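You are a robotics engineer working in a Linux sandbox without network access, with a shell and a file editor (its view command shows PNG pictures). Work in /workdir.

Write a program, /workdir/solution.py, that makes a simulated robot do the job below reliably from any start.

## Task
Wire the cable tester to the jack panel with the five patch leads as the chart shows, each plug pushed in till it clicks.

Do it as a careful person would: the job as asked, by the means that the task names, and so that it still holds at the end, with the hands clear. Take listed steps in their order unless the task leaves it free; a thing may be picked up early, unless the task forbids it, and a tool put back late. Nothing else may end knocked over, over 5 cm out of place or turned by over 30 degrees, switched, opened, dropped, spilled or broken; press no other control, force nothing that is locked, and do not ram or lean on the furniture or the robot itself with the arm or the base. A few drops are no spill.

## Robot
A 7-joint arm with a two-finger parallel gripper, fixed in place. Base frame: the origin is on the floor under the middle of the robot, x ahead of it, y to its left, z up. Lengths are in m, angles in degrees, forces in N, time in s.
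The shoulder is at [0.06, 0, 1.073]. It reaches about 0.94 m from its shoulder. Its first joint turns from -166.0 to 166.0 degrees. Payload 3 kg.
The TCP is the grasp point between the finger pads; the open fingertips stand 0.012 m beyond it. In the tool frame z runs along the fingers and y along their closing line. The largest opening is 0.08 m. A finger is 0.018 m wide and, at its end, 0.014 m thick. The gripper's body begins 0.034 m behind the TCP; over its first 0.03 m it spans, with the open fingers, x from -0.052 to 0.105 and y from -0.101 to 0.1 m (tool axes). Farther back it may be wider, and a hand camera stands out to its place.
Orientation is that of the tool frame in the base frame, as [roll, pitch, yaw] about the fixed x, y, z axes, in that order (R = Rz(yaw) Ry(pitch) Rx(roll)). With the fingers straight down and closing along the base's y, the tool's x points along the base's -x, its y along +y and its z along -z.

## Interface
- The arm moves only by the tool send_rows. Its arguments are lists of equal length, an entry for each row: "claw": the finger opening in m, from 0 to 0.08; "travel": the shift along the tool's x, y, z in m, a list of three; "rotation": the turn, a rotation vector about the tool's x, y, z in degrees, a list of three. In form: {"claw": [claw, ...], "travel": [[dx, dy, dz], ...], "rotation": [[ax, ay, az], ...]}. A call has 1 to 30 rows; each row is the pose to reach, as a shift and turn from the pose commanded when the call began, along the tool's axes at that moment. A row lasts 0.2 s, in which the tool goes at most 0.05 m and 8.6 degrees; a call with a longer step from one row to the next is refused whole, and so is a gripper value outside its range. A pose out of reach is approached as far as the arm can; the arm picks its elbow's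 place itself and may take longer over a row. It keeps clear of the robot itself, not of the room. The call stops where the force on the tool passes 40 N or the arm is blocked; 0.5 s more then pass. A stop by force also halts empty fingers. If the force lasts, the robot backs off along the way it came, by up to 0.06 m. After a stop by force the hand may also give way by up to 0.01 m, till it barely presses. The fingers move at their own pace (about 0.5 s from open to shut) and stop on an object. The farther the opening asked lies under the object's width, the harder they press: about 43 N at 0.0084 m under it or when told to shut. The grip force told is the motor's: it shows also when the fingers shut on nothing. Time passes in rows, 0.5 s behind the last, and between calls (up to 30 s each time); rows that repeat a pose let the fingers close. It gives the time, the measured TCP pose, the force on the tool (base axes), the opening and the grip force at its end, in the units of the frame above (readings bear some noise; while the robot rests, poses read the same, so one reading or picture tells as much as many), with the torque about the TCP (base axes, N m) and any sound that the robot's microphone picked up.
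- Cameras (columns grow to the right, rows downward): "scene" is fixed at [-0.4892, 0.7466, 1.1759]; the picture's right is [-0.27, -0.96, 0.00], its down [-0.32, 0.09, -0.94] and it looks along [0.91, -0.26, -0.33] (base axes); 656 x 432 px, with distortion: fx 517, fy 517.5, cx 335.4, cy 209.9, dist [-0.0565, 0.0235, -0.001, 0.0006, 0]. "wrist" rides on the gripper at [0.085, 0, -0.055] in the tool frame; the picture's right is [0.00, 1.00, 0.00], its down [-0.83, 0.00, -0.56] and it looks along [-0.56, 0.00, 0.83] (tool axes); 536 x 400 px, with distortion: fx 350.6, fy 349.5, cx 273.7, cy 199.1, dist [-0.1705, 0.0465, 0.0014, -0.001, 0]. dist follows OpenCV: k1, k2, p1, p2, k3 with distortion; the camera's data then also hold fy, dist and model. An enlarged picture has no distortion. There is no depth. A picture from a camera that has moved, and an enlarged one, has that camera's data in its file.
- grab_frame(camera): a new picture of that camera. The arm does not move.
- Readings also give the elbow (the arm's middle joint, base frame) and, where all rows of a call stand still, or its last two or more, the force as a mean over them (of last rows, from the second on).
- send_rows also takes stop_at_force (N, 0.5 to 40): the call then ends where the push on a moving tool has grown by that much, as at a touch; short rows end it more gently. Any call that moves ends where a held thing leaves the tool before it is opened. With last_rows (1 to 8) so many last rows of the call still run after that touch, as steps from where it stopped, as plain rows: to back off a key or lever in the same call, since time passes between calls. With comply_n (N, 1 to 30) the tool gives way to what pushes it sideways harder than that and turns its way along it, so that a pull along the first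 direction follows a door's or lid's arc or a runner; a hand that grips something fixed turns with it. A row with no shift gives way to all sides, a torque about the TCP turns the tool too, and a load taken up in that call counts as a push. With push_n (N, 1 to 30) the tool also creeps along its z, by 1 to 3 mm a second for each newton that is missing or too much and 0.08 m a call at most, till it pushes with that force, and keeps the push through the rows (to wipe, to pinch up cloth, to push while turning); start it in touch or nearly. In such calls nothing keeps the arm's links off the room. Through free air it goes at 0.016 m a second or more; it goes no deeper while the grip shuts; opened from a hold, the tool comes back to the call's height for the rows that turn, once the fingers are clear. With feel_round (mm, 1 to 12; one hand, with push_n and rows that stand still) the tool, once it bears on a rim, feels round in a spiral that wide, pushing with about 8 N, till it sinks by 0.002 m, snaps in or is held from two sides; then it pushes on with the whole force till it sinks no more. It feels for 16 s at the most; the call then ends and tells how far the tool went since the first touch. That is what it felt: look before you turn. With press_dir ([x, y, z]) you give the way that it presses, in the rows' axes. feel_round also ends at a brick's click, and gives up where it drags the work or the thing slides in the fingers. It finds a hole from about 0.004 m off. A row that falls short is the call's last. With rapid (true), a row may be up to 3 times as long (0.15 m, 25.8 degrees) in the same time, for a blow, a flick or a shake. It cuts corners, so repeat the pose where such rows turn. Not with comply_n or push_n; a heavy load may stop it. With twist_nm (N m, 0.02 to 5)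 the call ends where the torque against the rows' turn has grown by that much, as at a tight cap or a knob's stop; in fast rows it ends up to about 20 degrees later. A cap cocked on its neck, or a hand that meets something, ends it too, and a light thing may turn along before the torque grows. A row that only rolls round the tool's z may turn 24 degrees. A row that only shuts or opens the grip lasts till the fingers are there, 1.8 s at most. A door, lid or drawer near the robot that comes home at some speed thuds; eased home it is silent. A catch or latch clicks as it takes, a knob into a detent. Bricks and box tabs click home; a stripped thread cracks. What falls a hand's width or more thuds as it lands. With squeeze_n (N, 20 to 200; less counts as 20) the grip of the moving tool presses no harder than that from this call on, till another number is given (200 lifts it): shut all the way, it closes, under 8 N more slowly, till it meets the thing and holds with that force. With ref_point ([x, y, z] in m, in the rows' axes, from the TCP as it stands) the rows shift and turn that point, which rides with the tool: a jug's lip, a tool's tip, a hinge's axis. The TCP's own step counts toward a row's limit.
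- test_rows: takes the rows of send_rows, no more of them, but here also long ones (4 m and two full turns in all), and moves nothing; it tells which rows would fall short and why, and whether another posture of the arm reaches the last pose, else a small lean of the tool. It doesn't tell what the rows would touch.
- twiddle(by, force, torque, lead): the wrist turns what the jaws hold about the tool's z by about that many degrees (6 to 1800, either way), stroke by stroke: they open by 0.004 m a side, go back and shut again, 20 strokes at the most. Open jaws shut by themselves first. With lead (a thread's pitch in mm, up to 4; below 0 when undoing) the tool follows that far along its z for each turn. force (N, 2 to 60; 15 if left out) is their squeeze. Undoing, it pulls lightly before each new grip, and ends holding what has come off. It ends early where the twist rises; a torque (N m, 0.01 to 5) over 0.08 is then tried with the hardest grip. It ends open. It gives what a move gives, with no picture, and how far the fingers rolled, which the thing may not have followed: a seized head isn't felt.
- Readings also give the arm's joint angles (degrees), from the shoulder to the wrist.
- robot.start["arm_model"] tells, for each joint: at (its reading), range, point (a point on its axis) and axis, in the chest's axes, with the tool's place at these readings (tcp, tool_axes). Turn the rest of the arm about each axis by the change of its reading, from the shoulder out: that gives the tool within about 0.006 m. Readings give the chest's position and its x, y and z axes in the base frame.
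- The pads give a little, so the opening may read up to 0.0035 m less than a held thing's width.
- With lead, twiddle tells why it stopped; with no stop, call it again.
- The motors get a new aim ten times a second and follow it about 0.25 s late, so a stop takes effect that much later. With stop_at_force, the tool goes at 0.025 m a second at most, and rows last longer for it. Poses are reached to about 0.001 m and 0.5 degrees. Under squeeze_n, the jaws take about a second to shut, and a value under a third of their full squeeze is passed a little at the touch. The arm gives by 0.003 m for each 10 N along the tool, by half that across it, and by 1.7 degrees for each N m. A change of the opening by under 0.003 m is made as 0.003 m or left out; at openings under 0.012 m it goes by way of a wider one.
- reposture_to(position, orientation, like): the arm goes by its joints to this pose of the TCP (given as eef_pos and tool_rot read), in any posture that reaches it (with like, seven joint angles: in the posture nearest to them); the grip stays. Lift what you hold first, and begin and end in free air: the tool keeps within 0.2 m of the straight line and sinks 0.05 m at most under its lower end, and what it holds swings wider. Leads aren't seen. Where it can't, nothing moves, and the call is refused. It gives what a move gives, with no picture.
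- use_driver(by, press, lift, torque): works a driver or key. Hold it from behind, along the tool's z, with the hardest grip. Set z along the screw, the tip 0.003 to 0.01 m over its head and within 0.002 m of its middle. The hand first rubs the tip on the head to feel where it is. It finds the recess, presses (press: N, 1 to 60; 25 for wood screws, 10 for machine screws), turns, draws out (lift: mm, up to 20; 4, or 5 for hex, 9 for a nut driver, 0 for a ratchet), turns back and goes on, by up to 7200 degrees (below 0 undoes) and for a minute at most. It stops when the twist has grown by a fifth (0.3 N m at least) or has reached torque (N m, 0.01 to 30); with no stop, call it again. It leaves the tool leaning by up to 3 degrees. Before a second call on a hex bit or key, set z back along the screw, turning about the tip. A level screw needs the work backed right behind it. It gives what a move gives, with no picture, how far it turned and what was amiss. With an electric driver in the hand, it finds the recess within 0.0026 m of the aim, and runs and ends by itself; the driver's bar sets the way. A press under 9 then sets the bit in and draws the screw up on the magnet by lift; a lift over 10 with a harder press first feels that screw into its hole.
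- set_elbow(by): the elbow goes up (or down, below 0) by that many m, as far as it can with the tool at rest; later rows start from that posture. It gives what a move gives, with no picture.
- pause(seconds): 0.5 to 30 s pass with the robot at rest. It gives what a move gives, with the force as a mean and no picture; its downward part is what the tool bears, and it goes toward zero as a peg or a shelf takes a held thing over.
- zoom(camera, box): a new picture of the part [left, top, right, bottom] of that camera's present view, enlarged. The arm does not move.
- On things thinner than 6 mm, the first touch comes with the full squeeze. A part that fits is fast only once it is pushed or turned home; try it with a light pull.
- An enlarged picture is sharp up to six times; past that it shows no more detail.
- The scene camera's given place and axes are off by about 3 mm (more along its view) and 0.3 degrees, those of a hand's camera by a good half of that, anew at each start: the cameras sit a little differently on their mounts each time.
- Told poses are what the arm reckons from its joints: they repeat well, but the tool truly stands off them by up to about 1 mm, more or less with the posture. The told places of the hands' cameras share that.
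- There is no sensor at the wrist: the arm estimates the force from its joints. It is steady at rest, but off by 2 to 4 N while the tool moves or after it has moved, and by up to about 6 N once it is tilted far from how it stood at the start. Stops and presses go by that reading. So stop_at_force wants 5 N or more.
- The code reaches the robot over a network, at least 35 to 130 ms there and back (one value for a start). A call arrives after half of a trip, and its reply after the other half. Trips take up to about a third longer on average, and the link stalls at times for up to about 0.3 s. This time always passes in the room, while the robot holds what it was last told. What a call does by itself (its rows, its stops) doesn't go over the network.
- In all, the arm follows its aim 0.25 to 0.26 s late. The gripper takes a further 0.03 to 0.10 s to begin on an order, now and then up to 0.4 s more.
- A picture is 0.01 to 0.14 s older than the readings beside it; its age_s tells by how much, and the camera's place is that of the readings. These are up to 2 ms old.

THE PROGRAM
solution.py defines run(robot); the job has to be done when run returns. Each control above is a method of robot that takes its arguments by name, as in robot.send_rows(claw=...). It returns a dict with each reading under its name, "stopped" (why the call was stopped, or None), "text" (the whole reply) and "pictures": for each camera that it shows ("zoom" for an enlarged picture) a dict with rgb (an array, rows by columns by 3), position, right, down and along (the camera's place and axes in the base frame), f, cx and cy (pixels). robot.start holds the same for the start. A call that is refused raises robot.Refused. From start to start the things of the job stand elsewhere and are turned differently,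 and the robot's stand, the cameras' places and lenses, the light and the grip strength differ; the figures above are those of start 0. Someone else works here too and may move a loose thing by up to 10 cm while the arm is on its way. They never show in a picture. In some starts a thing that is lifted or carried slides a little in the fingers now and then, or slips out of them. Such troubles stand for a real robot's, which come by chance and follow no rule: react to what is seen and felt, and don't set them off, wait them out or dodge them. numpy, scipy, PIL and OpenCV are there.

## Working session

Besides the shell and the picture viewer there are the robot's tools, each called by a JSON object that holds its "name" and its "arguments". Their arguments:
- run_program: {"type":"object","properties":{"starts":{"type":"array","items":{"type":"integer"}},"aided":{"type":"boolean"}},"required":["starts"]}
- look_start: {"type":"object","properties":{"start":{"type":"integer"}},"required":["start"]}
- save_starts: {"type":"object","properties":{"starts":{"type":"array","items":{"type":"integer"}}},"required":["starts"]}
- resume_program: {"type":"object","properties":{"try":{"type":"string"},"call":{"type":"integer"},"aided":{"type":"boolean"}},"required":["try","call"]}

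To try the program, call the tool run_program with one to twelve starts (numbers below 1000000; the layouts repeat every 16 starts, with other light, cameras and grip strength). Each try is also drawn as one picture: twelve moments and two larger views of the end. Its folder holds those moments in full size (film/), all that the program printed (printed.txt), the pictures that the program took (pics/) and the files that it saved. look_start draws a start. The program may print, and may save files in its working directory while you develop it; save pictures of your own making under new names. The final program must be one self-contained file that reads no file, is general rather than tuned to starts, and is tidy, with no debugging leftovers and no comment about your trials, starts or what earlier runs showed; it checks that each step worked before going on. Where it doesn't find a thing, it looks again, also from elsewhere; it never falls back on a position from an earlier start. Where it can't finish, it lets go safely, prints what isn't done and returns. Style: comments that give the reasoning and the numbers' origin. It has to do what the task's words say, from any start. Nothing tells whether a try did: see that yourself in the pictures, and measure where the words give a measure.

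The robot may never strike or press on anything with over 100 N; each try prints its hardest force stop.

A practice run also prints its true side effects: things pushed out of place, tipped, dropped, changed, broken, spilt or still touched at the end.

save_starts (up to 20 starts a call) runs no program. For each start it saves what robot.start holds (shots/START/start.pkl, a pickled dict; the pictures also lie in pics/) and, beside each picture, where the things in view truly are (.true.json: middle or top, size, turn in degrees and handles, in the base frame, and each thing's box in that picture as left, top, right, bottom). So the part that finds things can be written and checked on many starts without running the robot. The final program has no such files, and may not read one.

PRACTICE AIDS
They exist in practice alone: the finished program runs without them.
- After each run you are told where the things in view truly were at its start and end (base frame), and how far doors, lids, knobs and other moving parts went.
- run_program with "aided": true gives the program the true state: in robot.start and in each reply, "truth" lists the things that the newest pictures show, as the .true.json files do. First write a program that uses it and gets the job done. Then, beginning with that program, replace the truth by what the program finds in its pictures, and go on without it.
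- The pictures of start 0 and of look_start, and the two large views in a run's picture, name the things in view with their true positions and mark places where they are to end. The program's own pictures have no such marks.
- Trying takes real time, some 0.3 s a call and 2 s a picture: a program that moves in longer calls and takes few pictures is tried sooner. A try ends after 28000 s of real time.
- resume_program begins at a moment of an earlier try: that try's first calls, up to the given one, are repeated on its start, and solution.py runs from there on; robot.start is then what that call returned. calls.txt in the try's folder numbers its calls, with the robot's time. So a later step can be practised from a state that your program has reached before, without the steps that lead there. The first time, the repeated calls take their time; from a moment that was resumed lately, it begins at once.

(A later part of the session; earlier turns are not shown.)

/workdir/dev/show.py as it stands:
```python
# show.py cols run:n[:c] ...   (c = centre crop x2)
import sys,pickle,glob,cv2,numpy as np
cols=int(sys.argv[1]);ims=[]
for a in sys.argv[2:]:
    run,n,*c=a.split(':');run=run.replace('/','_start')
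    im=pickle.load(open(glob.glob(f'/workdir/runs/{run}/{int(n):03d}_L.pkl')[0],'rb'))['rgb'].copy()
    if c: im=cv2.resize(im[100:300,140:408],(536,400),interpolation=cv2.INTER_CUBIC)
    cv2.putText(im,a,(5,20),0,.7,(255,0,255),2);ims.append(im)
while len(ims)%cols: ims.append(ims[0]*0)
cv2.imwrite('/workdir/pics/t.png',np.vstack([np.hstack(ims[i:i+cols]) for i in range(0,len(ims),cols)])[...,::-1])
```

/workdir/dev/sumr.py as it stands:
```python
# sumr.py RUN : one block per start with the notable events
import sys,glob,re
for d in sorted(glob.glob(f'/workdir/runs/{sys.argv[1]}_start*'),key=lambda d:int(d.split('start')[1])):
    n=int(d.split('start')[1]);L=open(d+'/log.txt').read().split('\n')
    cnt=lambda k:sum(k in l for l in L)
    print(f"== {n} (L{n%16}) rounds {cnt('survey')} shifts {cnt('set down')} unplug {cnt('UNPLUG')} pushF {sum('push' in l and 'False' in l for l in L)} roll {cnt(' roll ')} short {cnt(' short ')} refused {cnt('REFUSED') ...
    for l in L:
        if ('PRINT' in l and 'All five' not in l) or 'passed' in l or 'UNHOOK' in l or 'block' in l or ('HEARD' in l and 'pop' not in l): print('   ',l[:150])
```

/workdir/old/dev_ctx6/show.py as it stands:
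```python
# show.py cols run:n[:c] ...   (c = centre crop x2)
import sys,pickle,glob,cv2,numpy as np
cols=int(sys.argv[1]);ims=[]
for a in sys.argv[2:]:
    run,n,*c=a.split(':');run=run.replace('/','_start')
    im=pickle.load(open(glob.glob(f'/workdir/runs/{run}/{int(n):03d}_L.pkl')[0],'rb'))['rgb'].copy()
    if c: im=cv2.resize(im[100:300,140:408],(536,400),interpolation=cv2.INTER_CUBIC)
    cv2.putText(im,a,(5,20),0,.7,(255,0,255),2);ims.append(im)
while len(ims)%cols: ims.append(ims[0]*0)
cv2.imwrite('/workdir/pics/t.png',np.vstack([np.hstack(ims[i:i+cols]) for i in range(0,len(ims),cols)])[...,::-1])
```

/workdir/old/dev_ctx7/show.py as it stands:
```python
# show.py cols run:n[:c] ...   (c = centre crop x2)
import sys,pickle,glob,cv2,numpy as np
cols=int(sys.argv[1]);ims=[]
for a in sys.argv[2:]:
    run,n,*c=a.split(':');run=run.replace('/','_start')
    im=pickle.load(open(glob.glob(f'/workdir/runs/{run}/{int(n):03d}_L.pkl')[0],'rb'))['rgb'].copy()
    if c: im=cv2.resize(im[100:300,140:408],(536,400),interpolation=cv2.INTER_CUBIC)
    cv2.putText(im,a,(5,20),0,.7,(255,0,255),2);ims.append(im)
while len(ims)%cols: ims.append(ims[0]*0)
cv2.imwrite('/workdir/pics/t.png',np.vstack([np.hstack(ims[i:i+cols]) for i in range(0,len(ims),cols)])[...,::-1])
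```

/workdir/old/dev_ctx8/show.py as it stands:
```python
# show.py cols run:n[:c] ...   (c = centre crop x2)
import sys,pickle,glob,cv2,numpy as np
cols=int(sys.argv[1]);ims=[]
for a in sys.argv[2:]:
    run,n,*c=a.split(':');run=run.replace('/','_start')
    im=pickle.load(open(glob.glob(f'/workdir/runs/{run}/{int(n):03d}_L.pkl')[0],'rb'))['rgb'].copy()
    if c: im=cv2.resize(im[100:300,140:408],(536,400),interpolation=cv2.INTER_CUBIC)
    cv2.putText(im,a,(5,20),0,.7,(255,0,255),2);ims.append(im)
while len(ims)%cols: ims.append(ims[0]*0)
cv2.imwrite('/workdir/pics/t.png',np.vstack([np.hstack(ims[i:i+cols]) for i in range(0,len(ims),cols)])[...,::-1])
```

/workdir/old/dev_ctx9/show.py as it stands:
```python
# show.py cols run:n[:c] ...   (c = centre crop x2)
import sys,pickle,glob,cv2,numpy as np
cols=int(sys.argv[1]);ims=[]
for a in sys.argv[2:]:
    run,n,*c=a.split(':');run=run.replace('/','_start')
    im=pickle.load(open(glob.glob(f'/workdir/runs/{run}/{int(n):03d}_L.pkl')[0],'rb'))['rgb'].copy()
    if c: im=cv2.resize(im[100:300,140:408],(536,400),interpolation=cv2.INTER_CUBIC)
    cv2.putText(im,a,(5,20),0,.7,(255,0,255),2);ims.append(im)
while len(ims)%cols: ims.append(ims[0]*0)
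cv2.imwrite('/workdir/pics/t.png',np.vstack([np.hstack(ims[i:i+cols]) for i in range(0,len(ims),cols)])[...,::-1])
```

```bash
cd /workdir && cat runs/056_start92/log.txt 2>/dev/null | cut -c1-220 || find runs/056_start92 -name log.txt
```

```text
[28s #9 c23] survey 3 seated  | r[-148,197]h167 r[-137,252]h167 y[-67,37]h178 y[-63,92]h-178 b[-109,-387]h-174 b[-105,-442]h-174 w[-111,-174]h-109 w[-59,-192]h-109 g[-99,-529]h165 g[-115,-583]h165
[42s #10 c26]  close yellow sc 0.92 moved [ 1.1 -1. ]
[42s #10 c26]  take yellow 180 -25 skew 0  twist -5
[52s #10 c32] PRINT Trying again, as the fingers did not get down beside the yellow plug.
[56s #10 c34]   short [ 0.  0. 43.] 0 [-70,1,132,164,50,-11,-33]
[62s #10 c36]   short [-136.   49.   78.] 24 [-17,6,80,132,164,-33,-159]
[76s #13 c43] survey 3 seated  | r[-148,197]h169 r[-137,251]h167 y[-66,93]h176 y[-67,37]h178 b[-110,-387]h-174 b[-105,-442]h-174 w[-111,-174]h-109 w[-58,-192]h-107 g[-100,-529]h165 g[-115,-583]h165
[90s #14 c46]  close yellow sc 0.92 moved [ 0.5 -0.5]
[90s #14 c46]  take yellow 180 0 skew 15  twist 10
[100s #14 c54]   w 0.0137 F 42.7 dz -0.1 [34,23,9,148,-23,10,7]
[102s #14 c55]  set down [-135, 41, -26]
[119s #17 c67] survey 3 seated  | r[-148,197]h167 r[-136,252]h167 y[-134,47]h176 y[-64,92]h-178 b[-110,-387]h-174 b[-104,-443]h-174 w[-111,-174]h-109 w[-58,-193]h-109 g[-99,-529]h165 g[-115,-583]h165
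[138s #18 c71]  close yellow sc 0.92 moved [ 1.7 -1.5]
[138s #18 c71]  take yellow 0 25 skew -30  twist 144
[146s #18 c77]   w 0.0137 F 43.0 dz -0.3 [42,21,4,147,21,36,-167]
[146s #18 c77]  lay tester -1.0 0.34
[166s #18 c83] STOPPED send_rows ['push_n', 'feel_round', 'press_dir'] stopped in row 3: it sank and bears again, or is held from two sides; the commanded pose is now the measured one [-1.6, 0.2, 0.9] [0.3498, 0.3695, 0.
[174s #18 c83]   push 30 4 False [23.3  0.8 -0.1] [42,25,20,147,49,-18,-36] it sank and bears again, or is held from two sides; 
[185s #18 c88]   push 30 7 True [24.2  2.4  0. ] [41,26,21,148,47,-19,-34] 
[190s #18 c91]   short [-183.   18.  104.] 30 [164,28,-100,153,60,24,-35]
[202s #21 c98] survey 3 seated yT  | r[-148,197]h169 r[-136,252]h167 y[-84,-206]h-62 b[-109,-387]h-174 b[-104,-442]h-174 w[-58,-194]h-109 w[-111,-180]h-107 g[-99,-529]h165 g[-115,-583]h165
[215s #22 c101]  close yellow sc 0.83 moved [-1.4  1.9]
[215s #22 c101]  take yellow 0 0 skew 45  twist 12
[224s #22 c107]   w 0.0122 F 43.3 dz 0.6 [11,26,4,142,-8,12,-6]
[226s #22 c108]  set down [-145, -125, -26]
[281s #29 c129] survey 7 seated yT  | r[-148,197]h167 r[-137,252]h167 y[-145,-141]h-58 b[-109,-387]h-174 b[-104,-442]h-174 w[-115,-181]h-109 g[-99,-529]h165 g[-115,-583]h165
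[306s #30 c132]  close yellow sc 0.92 moved [0.7 0.2]
[306s #30 c132]  take yellow 0 25 skew 0  twist -40
[318s #30 c139]   w 0.0137 F 42.9 dz -0.1 [-94,-46,123,162,-32,-28,93]
[331s #30 c144]   push 30 4 False [19.2  1.  -2.7] [-145,-36,149,129,-86,-30,58] it sank and bears again, or is held from two sides; 
[331s #30 c145] STOPPED send_rows [] stopped in row 1: the force on the tool passed its limit at 41 N (the readings are from after the stop); the commanded pose is now [6.0, 1.0, -2.0] [0.5324, 0.1815, 0.7915]
[332s #30 c145] PRINT Trying again, as the hand has caught on something.
[336s #30 c146]  set down [-87, 80, -27]
[339s #30 c148]   short [-1. -1. -9.] 0 [-107,-29,164,161,-2,-33,18]
[342s #30 c150]   short [-1. -1. 43.] 0 [-59,0,132,162,74,-12,-48]
[345s #30 c151]  UNHOOK
[452s #37 c174] survey 7 seated yT  | r[-148,197]h167 r[-136,252]h167 y[-102,124]h98 b[-109,-386]h-174 b[-104,-442]h-174 w[-114,-181]h-109 g[-98,-530]h165 g[-114,-583]h165
[477s #38 c177]  close yellow sc 0.88 moved [-0.3  1.6]
[477s #38 c177]  take yellow 0 25 skew -30  twist 45
[491s #38 c184]   w 0.0133 F 42.9 dz 0.4 [93,24,-29,148,113,28,-146]
[496s #38 c185] PRINT Trying again, as the yellow plug has turned in the fingers.
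[500s #38 c186]  set down [-87, 80, -27]
[509s #38 c193]   short [-103.   52.   65.] 24 [120,-6,-52,135,164,-33,-155]
[564s #45 c209] survey 7 seated yT  | r[-148,197]h169 r[-137,252]h167 y[-74,64]h60 b[-109,-387]h-174 b[-104,-442]h-174 w[-115,-181]h-109 g[-99,-529]h165 g[-114,-583]h165
[590s #46 c213]  close yellow sc 0.81 moved [6.1 5.4]
[590s #46 c213]  take yellow 0 25 skew -30 cord twist 38
[601s #46 c220]   w 0.0029 F 43.0 dz 0.7 [98,30,-43,149,118,34,-138]
[603s #46 c221]  set down [-122, 56, -28]
[659s #53 c242] survey 7 seated yT  | r[-148,197]h167 r[-136,251]h167 y[-93,69]h36 b[-109,-387]h-174 b[-105,-442]h-174 w[-115,-181]h-107 g[-99,-529]h165 g[-113,-584]h165
[659s #53 c242]  UNPLUG yellow tester
[692s #53 c248] HEARD ['heard: pop']
[695s #53 c248]  lay panel 1 0.28
[703s #53 c251] REFUSED reposture_to it found no way there; nothing moved
[718s #53 c255]   push 30 4 True [25.2  1.1  0.7] [-48,50,54,133,-99,19,40] 
[776s #60 c275] survey 7 seated yP  | r[-148,197]h167 r[-137,252]h167 y[-155,70]h88 b[-110,-387]h-174 b[-104,-443]h-174 w[-115,-181]h-109 g[-100,-529]h165 g[-114,-583]h165
[800s #61 c278]  close yellow sc 0.87 moved [2.1 0.1]
[800s #61 c278]  take yellow 0 25 skew 0  twist 82
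[811s #61 c286]   w 0.0122 F 42.8 dz -0.4 [60,18,-8,155,82,27,-163]
[814s #61 c288]  take yellow 0 25 skew 0  twist 82 roll 20.0
[818s #61 c293] STOPPED send_rows ['stop_at_force'] stopped in row 9: the force on the tool changed by as much as was asked; the commanded pose now lies on the row's line, as far alo [0.3, -0.4, 0.8] [0.2641, 0.2717, 0.7
[824s #61 c296]   w 0.0122 F 41.8 dz 0.2 [53,20,-7,149,46,41,-127]
[826s #61 c298]  take yellow 0 25 skew 0  twist 82 roll -20.0
[839s #61 c307]   w 0.0119 F 42.9 dz 0.5 [72,16,-20,158,121,32,-205]
[842s #61 c309] PRINT Trying again, as the yellow plug lies on its side.
[845s #61 c311]   short [  2. -11.  18.] 0 [2,-45,48,174,82,57,-156]
[846s #61 c312]   short [-118.  139.  107.] -57 [1,-46,49,174,83,58,-155]
[896s #68 c328] survey 7 seated yP  | r[-148,197]h169 r[-137,252]h167 y[-156,65]h88 b[-110,-387]h-174 b[-105,-442]h-174 w[-115,-181]h-107 g[-99,-529]h165 g[-114,-583]h165
[896s #68 c328]  UNPLUG yellow panel
[926s #68 c334] HEARD ['heard: pop']
[928s #68 c334]  lay tester 1 0.28
[955s #68 c342]   push 30 4 True [24.   1.2  1.5] [11,27,30,137,-116,10,105] 
[1009s #75 c361] survey 7 seated yT  | r[-148,197]h167 r[-136,252]h167 y[-125,347]h75 b[-109,-387]h-174 b[-104,-442]h-174 w[-115,-181]h-107 g[-99,-529]h165 g[-115,-583]h165
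[1038s #76 c365]  close yellow sc 0.91 moved [2.  0.5]
[1038s #76 c365]  take yellow 0 25 skew 0  twist 37
[1048s #76 c372]   w 0.0122 F 43.4 dz -0.1 [81,29,10,132,103,10,-136]
[1051s #76 c374]  take yellow 0 25 skew 0  twist 37 roll 20.0
[1061s #76 c382]   w 0.0122 F 42.8 dz 0.7 [74,28,9,133,68,29,-101]
[1066s #76 c384]  take yellow 0 25 skew 0  twist 36 roll -20.0
[1077s #76 c392]   w 0.0122 F 43.0 dz 0.2 [122,33,-27,131,153,14,-177]
[1080s #76 c394] PRINT Trying again, as the yellow plug lies on its side.
[1135s #83 c413] survey 7 seated yT  | r[-148,197]h169 r[-137,252]h167 y[-125,345]h73 b[-110,-387]h-174 b[-104,-442]h-174 w[-115,-181]h-107 g[-99,-529]h165 g[-114,-583]h165
[1135s #83 c413]  UNPLUG yellow tester
[1169s #83 c419] HEARD ['heard: pop']
[1172s #83 c419]  lay panel 1 0.31
[1198s #83 c428]   push 30 4 True [23.6  0.7 -0.2] [13,26,16,135,77,-1,-96] 
[1244s #90 c444] survey 7 seated yP  | r[-151,159]h-176 r[-139,243]h174 y[-121,109]h75 b[-110,-387]h-174 b[-104,-443]h-174 w[-114,-181]h-109 g[-98,-529]h165 g[-114,-584]h165
[1266s #91 c447]  close yellow sc 0.85 moved [ 1.7 -0.1]
[1266s #91 c447]  take yellow 0 25 skew 0  twist 60
[1276s #91 c454]   w 0.0122 F 43.2 dz -0.2 [80,21,-20,150,100,28,-154]
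[1279s #91 c456]  take yellow 0 25 skew 0  twist 59 roll -20.0
[1289s #91 c464]   w 0.0122 F 42.9 dz 0.3 [102,23,-37,154,140,31,-191]
[1292s #91 c466] PRINT Trying again, as the yellow plug lies on its side.
[1296s #91 c469]   short [-69.  57.  55.] -24 [104,-10,-32,139,163,-33,-199]
[1346s #98 c485] survey 7 seated yP  | r[-150,159]h-174 r[-139,242]h174 y[-122,107]h73 b[-110,-387]h-174 b[-104,-442]h-174 w[-115,-181]h-107 g[-98,-530]h165 g[-114,-583]h165
[1346s #98 c485]  UNPLUG yellow panel
[1375s #98 c491] HEARD ['heard: pop']
[1377s #98 c491]  lay tester 1 0.31
[1404s #98 c498]   push 30 4 True [23.6  1.3  0.4] [13,27,28,137,-110,9,99] 
[1456s #105 c517] survey 7 seated yT  | r[-150,159]h-174 r[-138,243]h174 y[-158,353]h73 b[-110,-387]h-174 b[-105,-443]h-174 w[-114,-184]h-109 g[-98,-529]h165 g[-113,-584]h165
[1484s #106 c521]  close yellow sc 0.83 moved [1.4 1. ]
[1484s #106 c521]  take yellow 0 25 skew 0  twist 27
[1496s #106 c528]   w 0.0173 F 43.0 dz -0.1 [112,29,-16,136,117,17,-133]
[1499s #106 c530]  take yellow 0 25 skew 0  twist 28 roll 20.0
[1509s #106 c538]   w 0.0137 F 42.3 dz -0.1 [105,27,-18,137,89,37,-108]
[1525s #106 c542]   push 30 4 True [28.4  0.7  2.8] [70,33,-43,134,91,26,-95] 
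[1577s #113 c562] survey 7 seated yT yP  | r[-158,133]h-167 r[-140,242]h171 b[-109,-387]h-174 b[-104,-442]h-172 w[-113,-185]h-107 g[-99,-529]h165 g[-114,-583]h165
[1602s #114 c566]  close white sc 0.9 moved [-3.4  0.1]
[1602s #114 c566] PRINT Trying again, as the white plug cannot be gripped where it lies.
[1653s #121 c585] survey 7 seated yT yP  | r[-158,134]h-167 r[-141,243]h171 b[-110,-387]h-174 b[-105,-442]h-174 w[-113,-185]h-107 g[-98,-530]h165 g[-114,-583]h165
[1679s #122 c589]  close blue sc 0.95 moved [-2.2 -0.8]
[1679s #122 c589]  take blue 0 25 skew 15  twist -110
[1690s #122 c596]   w 0.0137 F 43.5 dz 0.9 [39,54,-41,105,16,45,109]
[1690s #122 c596]  lay tester -1.0 0.28
[1724s #122 c606]   push 30 4 True [24.3  0.8  2.6] [47,25,0,131,133,-1,-131] 
[1728s #122 c609]   short [-209.   55.   83.] 25 [0,11,53,124,163,-33,-168]
[1776s #129 c625] survey 7 seated yT yP bT  | r[-158,134]h-167 r[-140,243]h171 b[-113,-294]h-56 w[-113,-185]h-107 g[-99,-530]h165 g[-114,-583]h165
[1798s #130 c628]  close blue sc 0.94 moved [-0.1  0.7]
[1798s #130 c628]  take blue 0 25 skew 0  twist -19
[1809s #130 c635]   w 0.0137 F 42.4 dz 0.4 [-35,34,33,134,-120,21,119]
[1821s #130 c640]   push 30 4 True [24.7 -0.   2.3] [-49,50,47,123,-64,14,-1] 
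[1873s #137 c660] survey 7 seated yT yP bT bP  | r[-158,134]h-167 r[-140,243]h171 w[-113,-185]h-107 g[-98,-529]h165 g[-114,-583]h165
[1898s #138 c664]  close red sc 0.92 moved [ 0.8 -1.5]
[1898s #138 c664]  take red 0 25 skew 0  twist 139
[1908s #138 c671]   w 0.0137 F 42.9 dz 0.3 [74,26,0,136,22,41,-163]
[1908s #138 c671]  lay tester 1.0 0.28
[1939s #138 c680]   push 30 4 True [25.   0.9  3.6] [8,27,28,137,-112,7,96] 
[1993s #145 c699] survey 7 seated yT yP bT bP rT  | r[-109,299]h60 w[-113,-185]h-107 g[-99,-529]h165 g[-113,-584]h165
[2020s #146 c703]  close red sc 0.92 moved [0.9 0.5]
[2020s #146 c703]  take red 0 0 skew 0 cord twist 17
[2031s #146 c710]   w 0.0029 F 43.1 dz 0.6 [80,25,0,146,-3,9,-15]
[2033s #146 c711]  set down [-149, 270, -31]
[2081s #153 c731] survey 7 seated yT yP bT bP rT  | r[-125,296]h60 w[-112,-185]h-107 g[-99,-529]h165 g[-115,-583]h165
[2106s #154 c735]  close red sc 0.94 moved [0.2 0.7]
[2106s #154 c735]  take red 0 25 skew 0  twist 25
[2116s #154 c742]   w 0.0137 F 42.7 dz 0.8 [116,29,-26,139,123,20,-132]
[2130s #154 c746]   push 30 4 True [22.5  0.3  2.8] [60,41,-47,125,90,35,-101] 
[2180s #161 c766] survey 7 seated yT yP bT bP rT rP  | w[-113,-186]h-107 g[-97,-529]h165 g[-114,-583]h165
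[2203s #162 c769]  close grey sc 0.83 moved [-1.1 -1.9]
[2203s #162 c769]  take grey 0 25 skew -15  twist 204
[2212s #162 c775]   w 0.0137 F 43.2 dz -0.6 [-14,64,12,63,-20,79,-193]
[2212s #162 c775]  lay tester 1.0 0.28
[2249s #162 c785]   push 30 4 False [18.1  0.1  4.6] [20,21,12,151,0,-9,-14] it sank and bears again, or is held from two sides; 
[2263s #162 c790]   push 30 7 True [24.3  0.8  4.8] [23,21,10,149,1,-5,-14] 
[2313s #169 c809] survey 7 seated yT yP bT bP rT rP gT  | w[-113,-185]h-107 g[-106,183]h60
[2337s #170 c813]  close grey sc 0.89 moved [0.2 0.7]
[2337s #170 c813]  take grey 0 25 skew 0  twist 37
[2347s #170 c820]   w 0.0137 F 43.0 dz -0.4 [107,27,-33,146,117,28,-140]
[2359s #170 c823]   push 30 4 True [22.5  0.1  1.6] [69,37,-47,132,99,30,-104] 
[2409s #177 c843] survey 7 seated yT yP bT bP rT rP gT gP  | w[-113,-185]h-107
[2409s #177 c843] PRINT Trying again, as no lead is in sight that could be taken.
[2470s #184 c862] survey 7 seated yT yP bT bP rT rP gT gP  | w[-113,-185]h-107
[2470s #184 c862] PRINT Trying again, as no lead is in sight that could be taken.
[2531s #191 c881] survey 7 seated yT yP bT bP rT rP gT gP  | w[-113,-185]h-107
[2531s #191 c881] PRINT Giving up, as no lead is in sight that could be taken.
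[2531s #191 c881] PRINT Not done: the white lead is not in the tester.
[2531s #191 c881] PRINT Not done: the white lead is not in the panel.
[2531s #191 c881] end; real 3011 cpu 940 repostures 105 {'stopped in row #: it sank and bears again, or is held from two sides; the commanded pose i': 15, 'stopped in row #: the force on the tool passed its limit at # N 
```

```bash
cd /workdir && python dev/show.py 3 056/92:8 056/92:22 056/92:24 056/92:114 056/92:172 056/92:174 && python dev/sumr.py 056
```

```text
== 92 (L12) rounds 26 shifts 6 unplug 4 pushF 3 roll 6 short 10 refused 1 [2531s #191 c881] end; real 3011 cpu 940
    [52s #10 c32] PRINT Trying again, as the fingers did not get down beside the yellow plug.
    [331s #30 c145] STOPPED send_rows [] stopped in row 1: the force on the tool passed its limit at 41 N (the readings are from after the stop); the comm
    [332s #30 c145] PRINT Trying again, as the hand has caught on something.
    [345s #30 c151]  UNHOOK
    [496s #38 c185] PRINT Trying again, as the yellow plug has turned in the fingers.
    [842s #61 c309] PRINT Trying again, as the yellow plug lies on its side.
    [1080s #76 c394] PRINT Trying again, as the yellow plug lies on its side.
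    [1292s #91 c466] PRINT Trying again, as the yellow plug lies on its side.
    [1602s #114 c566] PRINT Trying again, as the white plug cannot be gripped where it lies.
    [2409s #177 c843] PRINT Trying again, as no lead is in sight that could be taken.
    [2470s #184 c862] PRINT Trying again, as no lead is in sight that could be taken.
    [2531s #191 c881] PRINT Giving up, as no lead is in sight that could be taken.
    [2531s #191 c881] PRINT Not done: the white lead is not in the tester.
    [2531s #191 c881] PRINT Not done: the white lead is not in the panel.
    [2531s #191 c881] end; real 3011 cpu 940 repostures 105 {'stopped in row #: it sank and bears again, or is held from two sides; the commanded pose i':
== 93 (L13) rounds 16 shifts 5 unplug 0 pushF 16 roll 0 short 7 refused 1 [1314s #89 c533] end; real 1783 cpu 294 
    [195s #14 c90] PRINT Trying again, as the white plug did not click into the tester.
    [1236s #82 c493] PRINT Trying again, as the yellow plug did not click into the tester.
== 94 (L14) rounds 13 shifts 2 unplug 0 pushF 0 roll 0 short 2 refused 0 [745s #57 c340] end; real 967 cpu 121 re
== 95 (L15) rounds 22 shifts 6 unplug 1 pushF 0 roll 0 short 5 refused 1 [1124s #92 c526] end; real 1462 cpu 214 
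    [457s #38 c219] PRINT Trying again, as the fingers did not get down beside the blue plug.
    [493s #42 c238] PRINT Trying again, as the fingers did not get down beside the blue plug.
    [688s #57 c327] PRINT Trying again, as the fingers did not get down beside the blue plug.
    [767s #65 c366] PRINT Trying again, as the fingers did not get down beside the blue plug.
== 108 (L12) rounds 38 shifts 13 unplug 6 pushF 4 roll 6 short 16 refused 2 [2222s #163 c1041] end; real 2580 cpu 46
    [184s #18 c92] PRINT Trying again, as the fingers missed the yellow plug.
    [223s #22 c112] PRINT Trying again, as the fingers missed the yellow plug.
    [305s #30 c138] PRINT Trying again, as the fingers missed the yellow plug.
    [452s #41 c205] PRINT Trying again, as the yellow plug has turned in the fingers.
    [775s #68 c368] PRINT Trying again, as the fingers did not get down beside the yellow plug.
    [831s #72 c402] STOPPED send_rows [] stopped in row 1: the force on the tool passed its limit at 48 N (the readings are from after the stop); the comm
    [862s #72 c423] PRINT Trying again, as the fingers missed the yellow plug.
    [977s #79 c476] STOPPED send_rows [] stopped in row 1: the force on the tool passed its limit at 40 N (the readings are from after the stop); the comm
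    [1009s #79 c497] PRINT Trying again, as the yellow plug lies on its side.
    [1241s #92 c603] PRINT Trying again, as the yellow plug lies on its side.
    [1409s #105 c679] PRINT Trying again, as the yellow plug lies on its side.
    [2222s #163 c1041] end; real 2580 cpu 462 repostures 109 {'stopped in row #: it sank and bears again, or is held from two sides; the commanded pose i'
== 109 (L13) rounds 15 shifts 4 unplug 0 pushF 2 roll 0 short 6 refused 1 [860s #65 c397] end; real 1122 cpu 142 r
== 110 (L14) rounds 13 shifts 2 unplug 0 pushF 0 roll 0 short 3 refused 0 [756s #57 c341] end; real 969 cpu 120 re
== 111 (L15) rounds 24 shifts 9 unplug 1 pushF 2 roll 2 short 23 refused 2 [1824s #144 c737] end; real 2315 cpu 577
    [298s #26 c152] STOPPED send_rows [] stopped in row 1: the arm was blocked (arm near the robot's body); the commanded pose is now the measured one [1.
    [299s #26 c152] PRINT Trying again, as the arm was stopped: stopped in row 1: the arm was blocked (arm near the robot's body); the commanded pose is n
    [303s #26 c157] HEARD ['heard: thud']
    [346s #30 c176] PRINT Trying again, as the fingers did not get down beside the grey plug.
    [480s #38 c245] PRINT Trying again, as the grey plug lay on its side.
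    [863s #70 c376] PRINT Trying again, as the fingers did not get down beside the blue plug.
    [1042s #86 c439] PRINT Trying again, as the fingers did not get down beside the blue plug.
    [1824s #144 c737] end; real 2315 cpu 577 repostures 76 {'stopped in row #: it sank and bears again, or is held from two sides; the commanded pose i': 
```

View /workdir/pics/t.png

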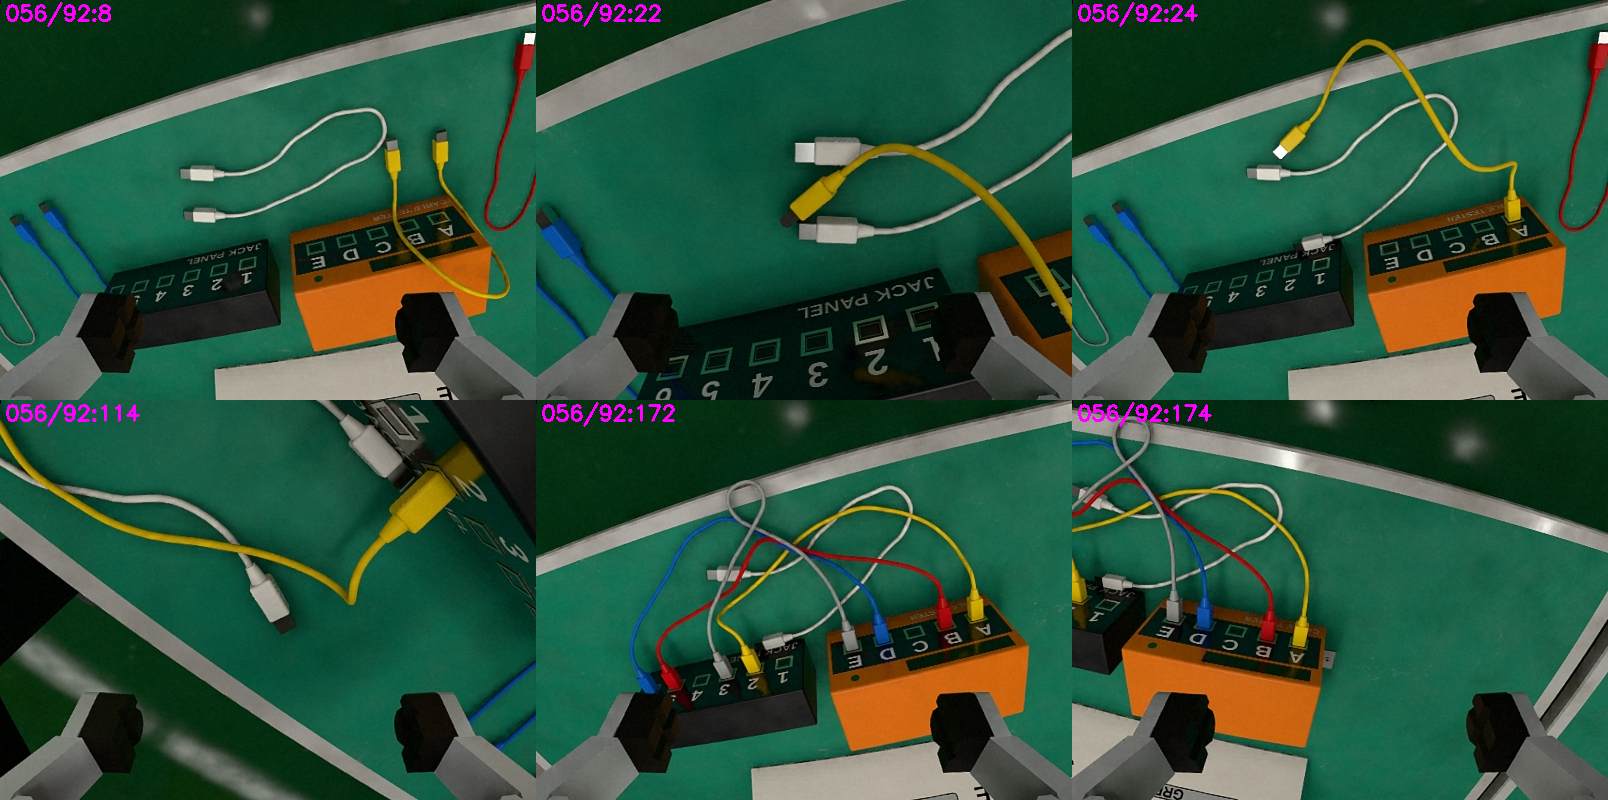

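```bash
cd /workdir && sed -n 1,30p runs/056_start93/log.txt | cut -c1-200; echo ...; grep -n -B14 -A12 "yellow plug did not" runs/056_start93/log.txt | cut -c1-200
```

```text
[31s #9 c24] survey 3 seated  | r[-104,274]h178 r[-105,320]h176 y[-27,172]h-158 y[-21,195]h-148 b[-93,-328]h-139 b[-130,-285]h-139 w[-112,-138]h-92 w[-167,-135]h-92 g[54,-536]h-143 g[87,-581]h-141
[48s #10 c27]  close white sc 0.79 moved [0. 0.]
[48s #10 c27]  take white 0 25 skew 0  twist -68
[59s #10 c34]   w 0.0134 F 39.4 dz 0.2 [-92,-34,131,164,-3,-7,95]
[59s #10 c34]  lay panel 1.0 0.28
[81s #10 c43] STOPPED send_rows ['push_n', 'feel_round', 'press_dir'] stopped in row 3: it sank and bears again, or is held from two sides; the commanded pose is now the measured one [-0.4, -2.5, 1.7]
[85s #10 c43]   push 30 4 True [23.9  0.1  2.3] [0,30,34,130,105,-10,-125] 
[90s #10 c46]   short [  88. -216.   96.] -42 [-20,20,44,115,164,-33,-185]
[102s #13 c53] survey 3 seated wP  | r[-104,273]h180 r[-104,320]h176 y[-27,172]h-158 y[-21,195]h-148 b[-93,-328]h-139 b[-130,-285]h-139 w[-106,106]h60 g[54,-536]h-143 g[88,-580]h-143
[115s #14 c56]  close white sc 0.82 moved [-1.6 -0.3]
[115s #14 c56]  take white 0 25 skew 0  twist 48
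[125s #14 c63]   w 0.0134 F 40.3 dz 0.1 [93,24,-32,149,111,30,-147]
[141s #14 c66]   push 30 4 False [16.1  0.1 -1.5] [87,28,-31,139,106,9,-89] it sank and bears again, or is held from two sides; 
[151s #14 c70]   push 30 7 False [16.8 -0.  -0.9] [85,27,-30,139,105,8,-88] it sank and bears again, or is held from two sides; 
[165s #14 c75]   push 30 6 False [15.9  0.5 -1.2] [90,29,-36,138,125,12,-106] it sank and bears again, or is held from two sides; 
[175s #14 c80]   push 30 6 False [18.2  0.3 -1. ] [82,25,-27,141,87,7,-71] it sank and bears again, or is held from two sides; 
[187s #14 c85]   push 30 6 False [16.  -0.  -1.7] [96,31,-42,139,143,18,-123] it sank and bears again, or is held from two sides; 
[194s #14 c89]   push 30 7 False [20.4 -0.1 -2.6] [77,24,-22,142,76,6,-63] it sank and bears again, or is held from two sides; 
[195s #14 c90] PRINT Trying again, as the white plug did not click into the tester.
[197s #14 c91]  set down [-87, 0, -27]
[198s #14 c93] STOPPED send_rows ['stop_at_force'] stopped in row 5: the force on the tool changed by as much as was asked; the commanded pose now lies on the row's line, as far alo [1.0, 1.3, 1.5] [0
[208s #14 c98]   short [-151.   87.   64.] 24 [117,-9,-59,136,163,-33,-164]
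[220s #17 c105] survey 3 seated wP  | r[-104,274]h178 r[-104,320]h176 y[-27,171]h-158 y[-22,194]h-150 b[-93,-328]h-139 b[-129,-286]h-139 w[-67,9]h34 g[54,-536]h-143 g[88,-580]h-141
[235s #18 c108]  close white sc 0.84 moved [-1.5 -0.3]
[235s #18 c108]  take white 0 25 skew 0  twist 36
[247s #18 c116]   w 0.0134 F 40.0 dz 0.0 [98,33,-46,147,117,35,-133]
[258s #18 c121]   push 30 4 True [23.1 -0.6  1.6] [101,33,-46,140,111,17,-88] 
[263s #18 c124]   short [-210.   53.   93.] 27 [163,30,-107,154,60,31,-44]
[274s #21 c131] survey 3 seated wP wT  | r[-104,273]h180 r[-105,320]h178 y[-29,172]h-159 y[-21,195]h-150 b[-93,-328]h-139 b[-130,-285]h-139 g[53,-536]h-143 g[87,-580]h-143
[290s #22 c134]  close blue sc 0.92 moved [-0.8  0.7]
...
86-[1073s #78 c430]  take yellow 0 25 skew 0  twist 187
87-[1084s #78 c438]   w 0.0134 F 40.4 dz 0.8 [67,36,2,114,-5,54,-182]
88-[1084s #78 c438]  lay panel 1.0 0.28
89-[1115s #78 c445]   push 30 4 True [24.9  0.2  2.1] [-6,28,31,141,43,-8,-68] 
90-[1128s #81 c454] survey 3 seated wP wT bP bT rP rT gP gT yP  | y[-112,69]h60
91-[1138s #82 c457]  close yellow sc 0.91 moved [-0.9 -0.5]
92-[1138s #82 c457]  take yellow 0 25 skew 0  twist 51
93-[1148s #82 c464]   w 0.0134 F 40.3 dz -0.5 [86,23,-30,151,109,30,-150]
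94-[1164s #82 c467]   push 30 4 False [17.1 -0.3 -1.2] [90,27,-25,138,107,4,-81] it sank and bears again, or is held from two sides; 
95-[1176s #82 c472]   push 30 7 False [18.6 -0.8  0.4] [88,26,-23,138,102,4,-77] it sank and bears again, or is held from two sides; 
96-[1190s #82 c477]   push 30 6 False [17.9 -0.8 -0.3] [95,29,-31,136,125,7,-98] it sank and bears again, or is held from two sides; 
97-[1198s #82 c482]   push 30 6 False [20.  -0.4 -0.6] [84,25,-19,141,82,2,-59] it sank and bears again, or is held from two sides; 
98-[1220s #82 c487]   push 30 6 False [17.8  0.1 -4.4] [113,38,-48,138,147,17,-112] 
99-[1235s #82 c492]   push 30 7 False [15.  -0.1 -1.8] [90,24,-26,143,69,6,-46] it sank and bears again, or is held from two sides; 
100:[1236s #82 c493] PRINT Trying again, as the yellow plug did not click into the tester.
101-[1239s #82 c494]  set down [-87, 80, -27]
102-[1249s #82 c501]   short [-102.   51.   64.] 24 [118,-6,-50,136,164,-33,-154]
103-[1262s #85 c508] survey 3 seated wP wT bP bT rP rT gP gT yP  | y[-80,85]h51
104-[1274s #86 c511]  close yellow sc 0.93 moved [-0.1 -0.7]
105-[1274s #86 c511]  take yellow 0 25 skew -15  twist 25
106-[1285s #86 c518]   w 0.0134 F 40.1 dz -0.3 [86,25,-24,145,130,21,-141]
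107-[1296s #86 c523]   push 30 4 True [22.8  0.6  1.6] [94,29,-29,135,124,4,-98] 
108-[1301s #86 c526]   short [-185.   21.  105.] 31 [164,27,-99,153,65,21,-39]
109-[1314s #89 c533] survey 3 seated wP wT bP bT rP rT gP gT yP yT  | 
110-[1314s #89 c533] PRINT All five leads are wired as the chart shows.
111-[1314s #89 c533] end; real 1783 cpu 294 repostures 49 {'stopped in row #: it sank and bears again, or is held from two sides; the commanded pose i': 25, 'stopped in row #: the force on the tool ch
```

```bash
cd /workdir && sed -n 1,95p runs/056_start111/log.txt | cut -c1-190
```

```text
[27s #9 c23] survey 3 seated  | r[-132,187]h163 r[-117,240]h163 y[-2,148]h150 y[26,197]h148 b[-53,-349]h-159 b[-73,-297]h-159 w[-41,-229]h-118 w[-90,-200]h-120 g[-119,-438]h169 g[-131,-493]h
[45s #10 c27]  close white sc 0.93 moved [2.4 0.1]
[45s #10 c27]  take white 180 -25 skew -15  twist 74
[55s #10 c34]   w 0.0138 F 38.6 dz -0.5 [33,27,-18,138,78,32,-146]
[57s #10 c35]  set down [-121, -203, -27]
[72s #13 c45] survey 3 seated  | r[-117,241]h163 r[-132,186]h163 y[-2,148]h148 y[26,196]h148 b[-52,-349]h-159 b[-73,-297]h-159 w[-119,-202]h-131 w[-41,-229]h-122 g[-120,-438]h169 g[-131,-493
[90s #14 c49]  close white sc 0.85 moved [0. 0.]
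[90s #14 c49]  take white 0 0 skew 0  twist -103
[99s #14 c55]   w 0.0134 F 37.7 dz 0.4 [15,23,0,148,1,9,102]
[100s #14 c56]  set down [-136, -199, -27]
[114s #17 c66] survey 3 seated  | r[-118,240]h163 r[-133,186]h165 y[-2,148]h148 y[26,196]h148 b[-54,-350]h-159 b[-74,-298]h-159 w[-41,-231]h-118 w[-140,-202]h-131 g[-120,-438]h169 g[-131,-49
[132s #18 c70]  close white sc 0.84 moved [-0.7  0.1]
[132s #18 c70]  take white 0 25 skew 0  twist -100
[144s #18 c77]   w 0.0134 F 38.2 dz 0.1 [-82,-60,121,141,59,36,75]
[144s #18 c77]  lay panel 1.0 0.25
[167s #18 c85] STOPPED send_rows ['push_n', 'feel_round', 'press_dir'] stopped in row 3: it sank and bears again, or is held from two sides; the commanded pose is now the measured one [-2.2,
[171s #18 c85]   push 30 4 True [22.4  0.2  1. ] [4,29,29,130,109,-7,-127] 
[176s #18 c88]   short [  87. -211.   97.] -42 [-20,20,45,115,164,-33,-184]
[188s #21 c95] survey 3 seated wP  | r[-132,187]h163 r[-118,241]h163 y[-2,149]h148 y[26,197]h148 b[-53,-350]h-159 b[-73,-297]h-159 w[-127,75]h49 g[-121,-438]h169 g[-131,-493]h169
[201s #22 c98]  close white sc 0.85 moved [-0.7  0.1]
[201s #22 c98]  take white 0 25 skew 0  twist 43
[212s #22 c106]   w 0.0134 F 37.7 dz 0.0 [104,26,-44,154,118,34,-146]
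[224s #22 c111]   push 30 4 True [24.2 -0.1  1.2] [99,32,-44,139,110,16,-89] 
[229s #22 c114]   short [-207.   51.   94.] 27 [164,30,-107,154,59,31,-44]
[240s #25 c121] survey 3 seated wP wT  | r[-117,241]h163 r[-132,186]h163 y[26,196]h148 y[-3,149]h148 b[-53,-350]h-159 b[-73,-298]h-159 g[-120,-438]h169 g[-131,-493]h169
[259s #26 c125]  close grey sc 0.89 moved [-0.2  1. ]
[259s #26 c125]  take grey 0 25 skew -15  twist 205
[268s #26 c131]   w 0.0134 F 38.0 dz -0.5 [-14,48,12,94,-20,64,-190]
[268s #26 c131]  lay panel 1.0 0.28
[282s #26 c135] REFUSED reposture_to it found no way there; nothing moved
[286s #26 c137]   short [ 165. -136. -389.] 55 [-33,-50,48,120,35,97,18]
[287s #26 c138]   short [ 164. -134. -388.] 55 [-33,-50,48,120,35,97,18]
[287s #26 c139]   short [ 164. -134. -388.] 55 [-33,-50,48,120,35,97,18]
[288s #26 c140]   short [ 164. -134. -388.] 55 [-33,-50,48,120,35,97,18]
[289s #26 c141]   short [ 173. -125. -434.] 55 [-33,-50,48,120,35,97,18]
[290s #26 c142]   short [ 173. -125. -434.] 55 [-33,-50,48,120,35,97,18]
[291s #26 c143]   short [ 173. -125. -434.] 55 [-33,-50,48,120,35,97,18]
[291s #26 c144]   short [ 173. -125. -434.] 55 [-33,-50,48,120,35,97,18]
[291s #26 c144]  lay K 1.0 0.14 [  0. 300.] 210
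[293s #26 c145]   short [ 0.  0. 21.] 0 [-33,-50,48,120,35,97,18]
[293s #26 c146]   short [-92. 281.  24.] 208 [-32,-49,48,120,34,97,16]
[294s #26 c147]   short [-91. 279.  25.] 206 [-32,-49,48,119,34,96,15]
[294s #26 c148] REFUSED reposture_to it found no way there; nothing moved
[298s #26 c150]   short [-166.  277. -388.] 260 [-32,-48,48,119,34,97,14]
[298s #26 c151]   short [-166.  276. -387.] 259 [-31,-48,48,119,34,96,14]
[298s #26 c152] STOPPED send_rows [] stopped in row 1: the arm was blocked (arm near the robot's body); the commanded pose is now the measured one [1.7, -3.3, 0.3] [0.3704, 0.276, 1.2277]
[299s #26 c152] PRINT Trying again, as the arm was stopped: stopped in row 1: the arm was blocked (arm near the robot's body); the commanded pose is now the measured one.
[300s #26 c153]   short [ -61.   15. -370.] 0 [-31,-48,48,119,34,96,14]
[301s #26 c154]   short [ -61.   15. -370.] 0 [-31,-48,48,119,34,96,14]
[301s #26 c154]  set down [-105, 45, -27]
[302s #26 c155]   short [ -61.   15. -450.] 0 [-31,-48,48,119,34,96,14]
[303s #26 c156]   short [ -61.   15. -468.] 0 [-31,-48,48,119,34,96,14]
[303s #26 c157] HEARD ['heard: thud']
[321s #29 c168] survey 3 seated wP wT  | r[-118,241]h163 r[-132,186]h163 y[-3,148]h150 y[26,197]h148 b[-53,-350]h-159 b[-74,-298]h-159 g[-114,13]h-26 g[-97,13]h-4
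[337s #30 c171]  close grey sc 0.64 moved [1.1 0.1]
[337s #30 c171]  take grey 0 0 skew 45 cord twist 45
[343s #30 c176] STOPPED send_rows ['stop_at_force'] stopped in row 9: the force on the tool changed by as much as was asked; the commanded pose now lies on the row's line, as far alo [1.6, -
[346s #30 c176] PRINT Trying again, as the fingers did not get down beside the grey plug.
[360s #33 c186] survey 3 seated wP wT  | r[-132,187]h163 r[-117,241]h163 y[26,196]h148 y[-2,148]h148 b[-53,-350]h-159 b[-74,-297]h-159 g[-99,16]h-0 g[-123,9]h-39
[375s #34 c189]  close grey sc 0.69 moved [0.5 0.5]
[375s #34 c189]  take grey 0 -25 skew 30 cord twist 35
[386s #34 c196]   w 0.0032 F 37.8 dz 0.5 [49,18,0,153,-24,33,-9]
[387s #34 c197]  set down [-148, 38, -29]
[400s #37 c207] survey 3 seated wP wT  | r[-118,241]h163 r[-132,187]h163 y[-2,149]h148 y[26,197]h148 b[-54,-350]h-159 b[-74,-297]h-159 g[-162,126]h88 g[-97,78]h39
[417s #38 c210]  close grey sc 0.87 moved [1.1 0. ]
[417s #38 c210]  take grey 0 25 skew 0  twist 70
[427s #38 c217]   w 0.0122 F 38.3 dz 0.1 [79,18,-16,154,93,28,-160]
[430s #38 c219]  take grey 0 25 skew 0  twist 71 roll 20.0
[440s #38 c227]   w 0.0122 F 38.1 dz 0.7 [68,20,-12,149,57,41,-126]
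[443s #38 c229]  take grey 0 25 skew 0  twist 70 roll -20.0
[454s #38 c237]   w 0.0122 F 38.2 dz 0.6 [96,18,-31,158,133,33,-200]
[454s #38 c237]  lay K -1 0.14 [  0. 270.] 150
[474s #38 c241]  set down [6, 267, -27]
[480s #38 c245] PRINT Trying again, as the grey plug lay on its side.
[530s #45 c263] survey 7 seated wP wT  | r[-117,240]h159 r[-132,187]h165 y[26,196]h148 y[-2,149]h148 b[-54,-350]h-159 b[-73,-297]h-159 g[1,271]h178
[554s #46 c266]  close blue sc 0.93 moved [0.7 0.3]
[554s #46 c266]  take blue 180 -25 skew 0  twist 61
[566s #46 c275]   w 0.0138 F 38.0 dz -0.4 [-24,39,27,125,34,12,-102]
[568s #46 c276]  set down [-134, -370, -27]
[623s #53 c298] survey 7 seated wP wT  | r[-132,187]h165 r[-117,240]h159 y[27,196]h150 y[-2,148]h148 b[-76,-285]h174 b[-132,-369]h-159 g[0,271]h178
[650s #54 c302]  close blue sc 0.94 moved [0.7 0.3]
[650s #54 c302]  take blue 0 25 skew 15  twist -99
[661s #54 c309]   w 0.0138 F 38.4 dz 0.1 [50,46,-43,125,14,30,102]
[661s #54 c309]  lay tester -1.0 0.28
[692s #54 c317]   push 30 4 True [25.2 -0.1  1. ] [46,25,1,131,134,-1,-132] 
[696s #54 c320]   short [-209.   55.   83.] 25 [0,11,54,124,163,-33,-168]
[744s #61 c336] survey 7 seated wP wT bT  | r[-133,186]h165 r[-118,240]h159 y[27,196]h148 y[-2,149]h148 b[-144,-186]h-23 g[1,271]h178
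[765s #62 c339]  close blue sc 0.93 moved [ 0.7 -0.3]
[765s #62 c339]  take blue 0 0 skew -60  twist -53
[774s #62 c346]   w 0.0134 F 38.3 dz 0.2 [9,21,4,153,-12,6,61]
[776s #62 c347]  set down [-141, -205, -27]
[833s #69 c368] survey 7 seated wP wT bT  | r[-117,240]h159 r[-132,187]h163 y[27,196]h148 y[-2,148]h148 b[-129,-162]h-19 g[1,271]h178
[856s #70 c371]  close blue sc 0.87 moved [ 2.7 -1.3]
[856s #70 c371]  take blue 0 0 skew 0 cord twist -60
[863s #70 c376] PRINT Trying again, as the fingers did not get down beside the blue plug.
```

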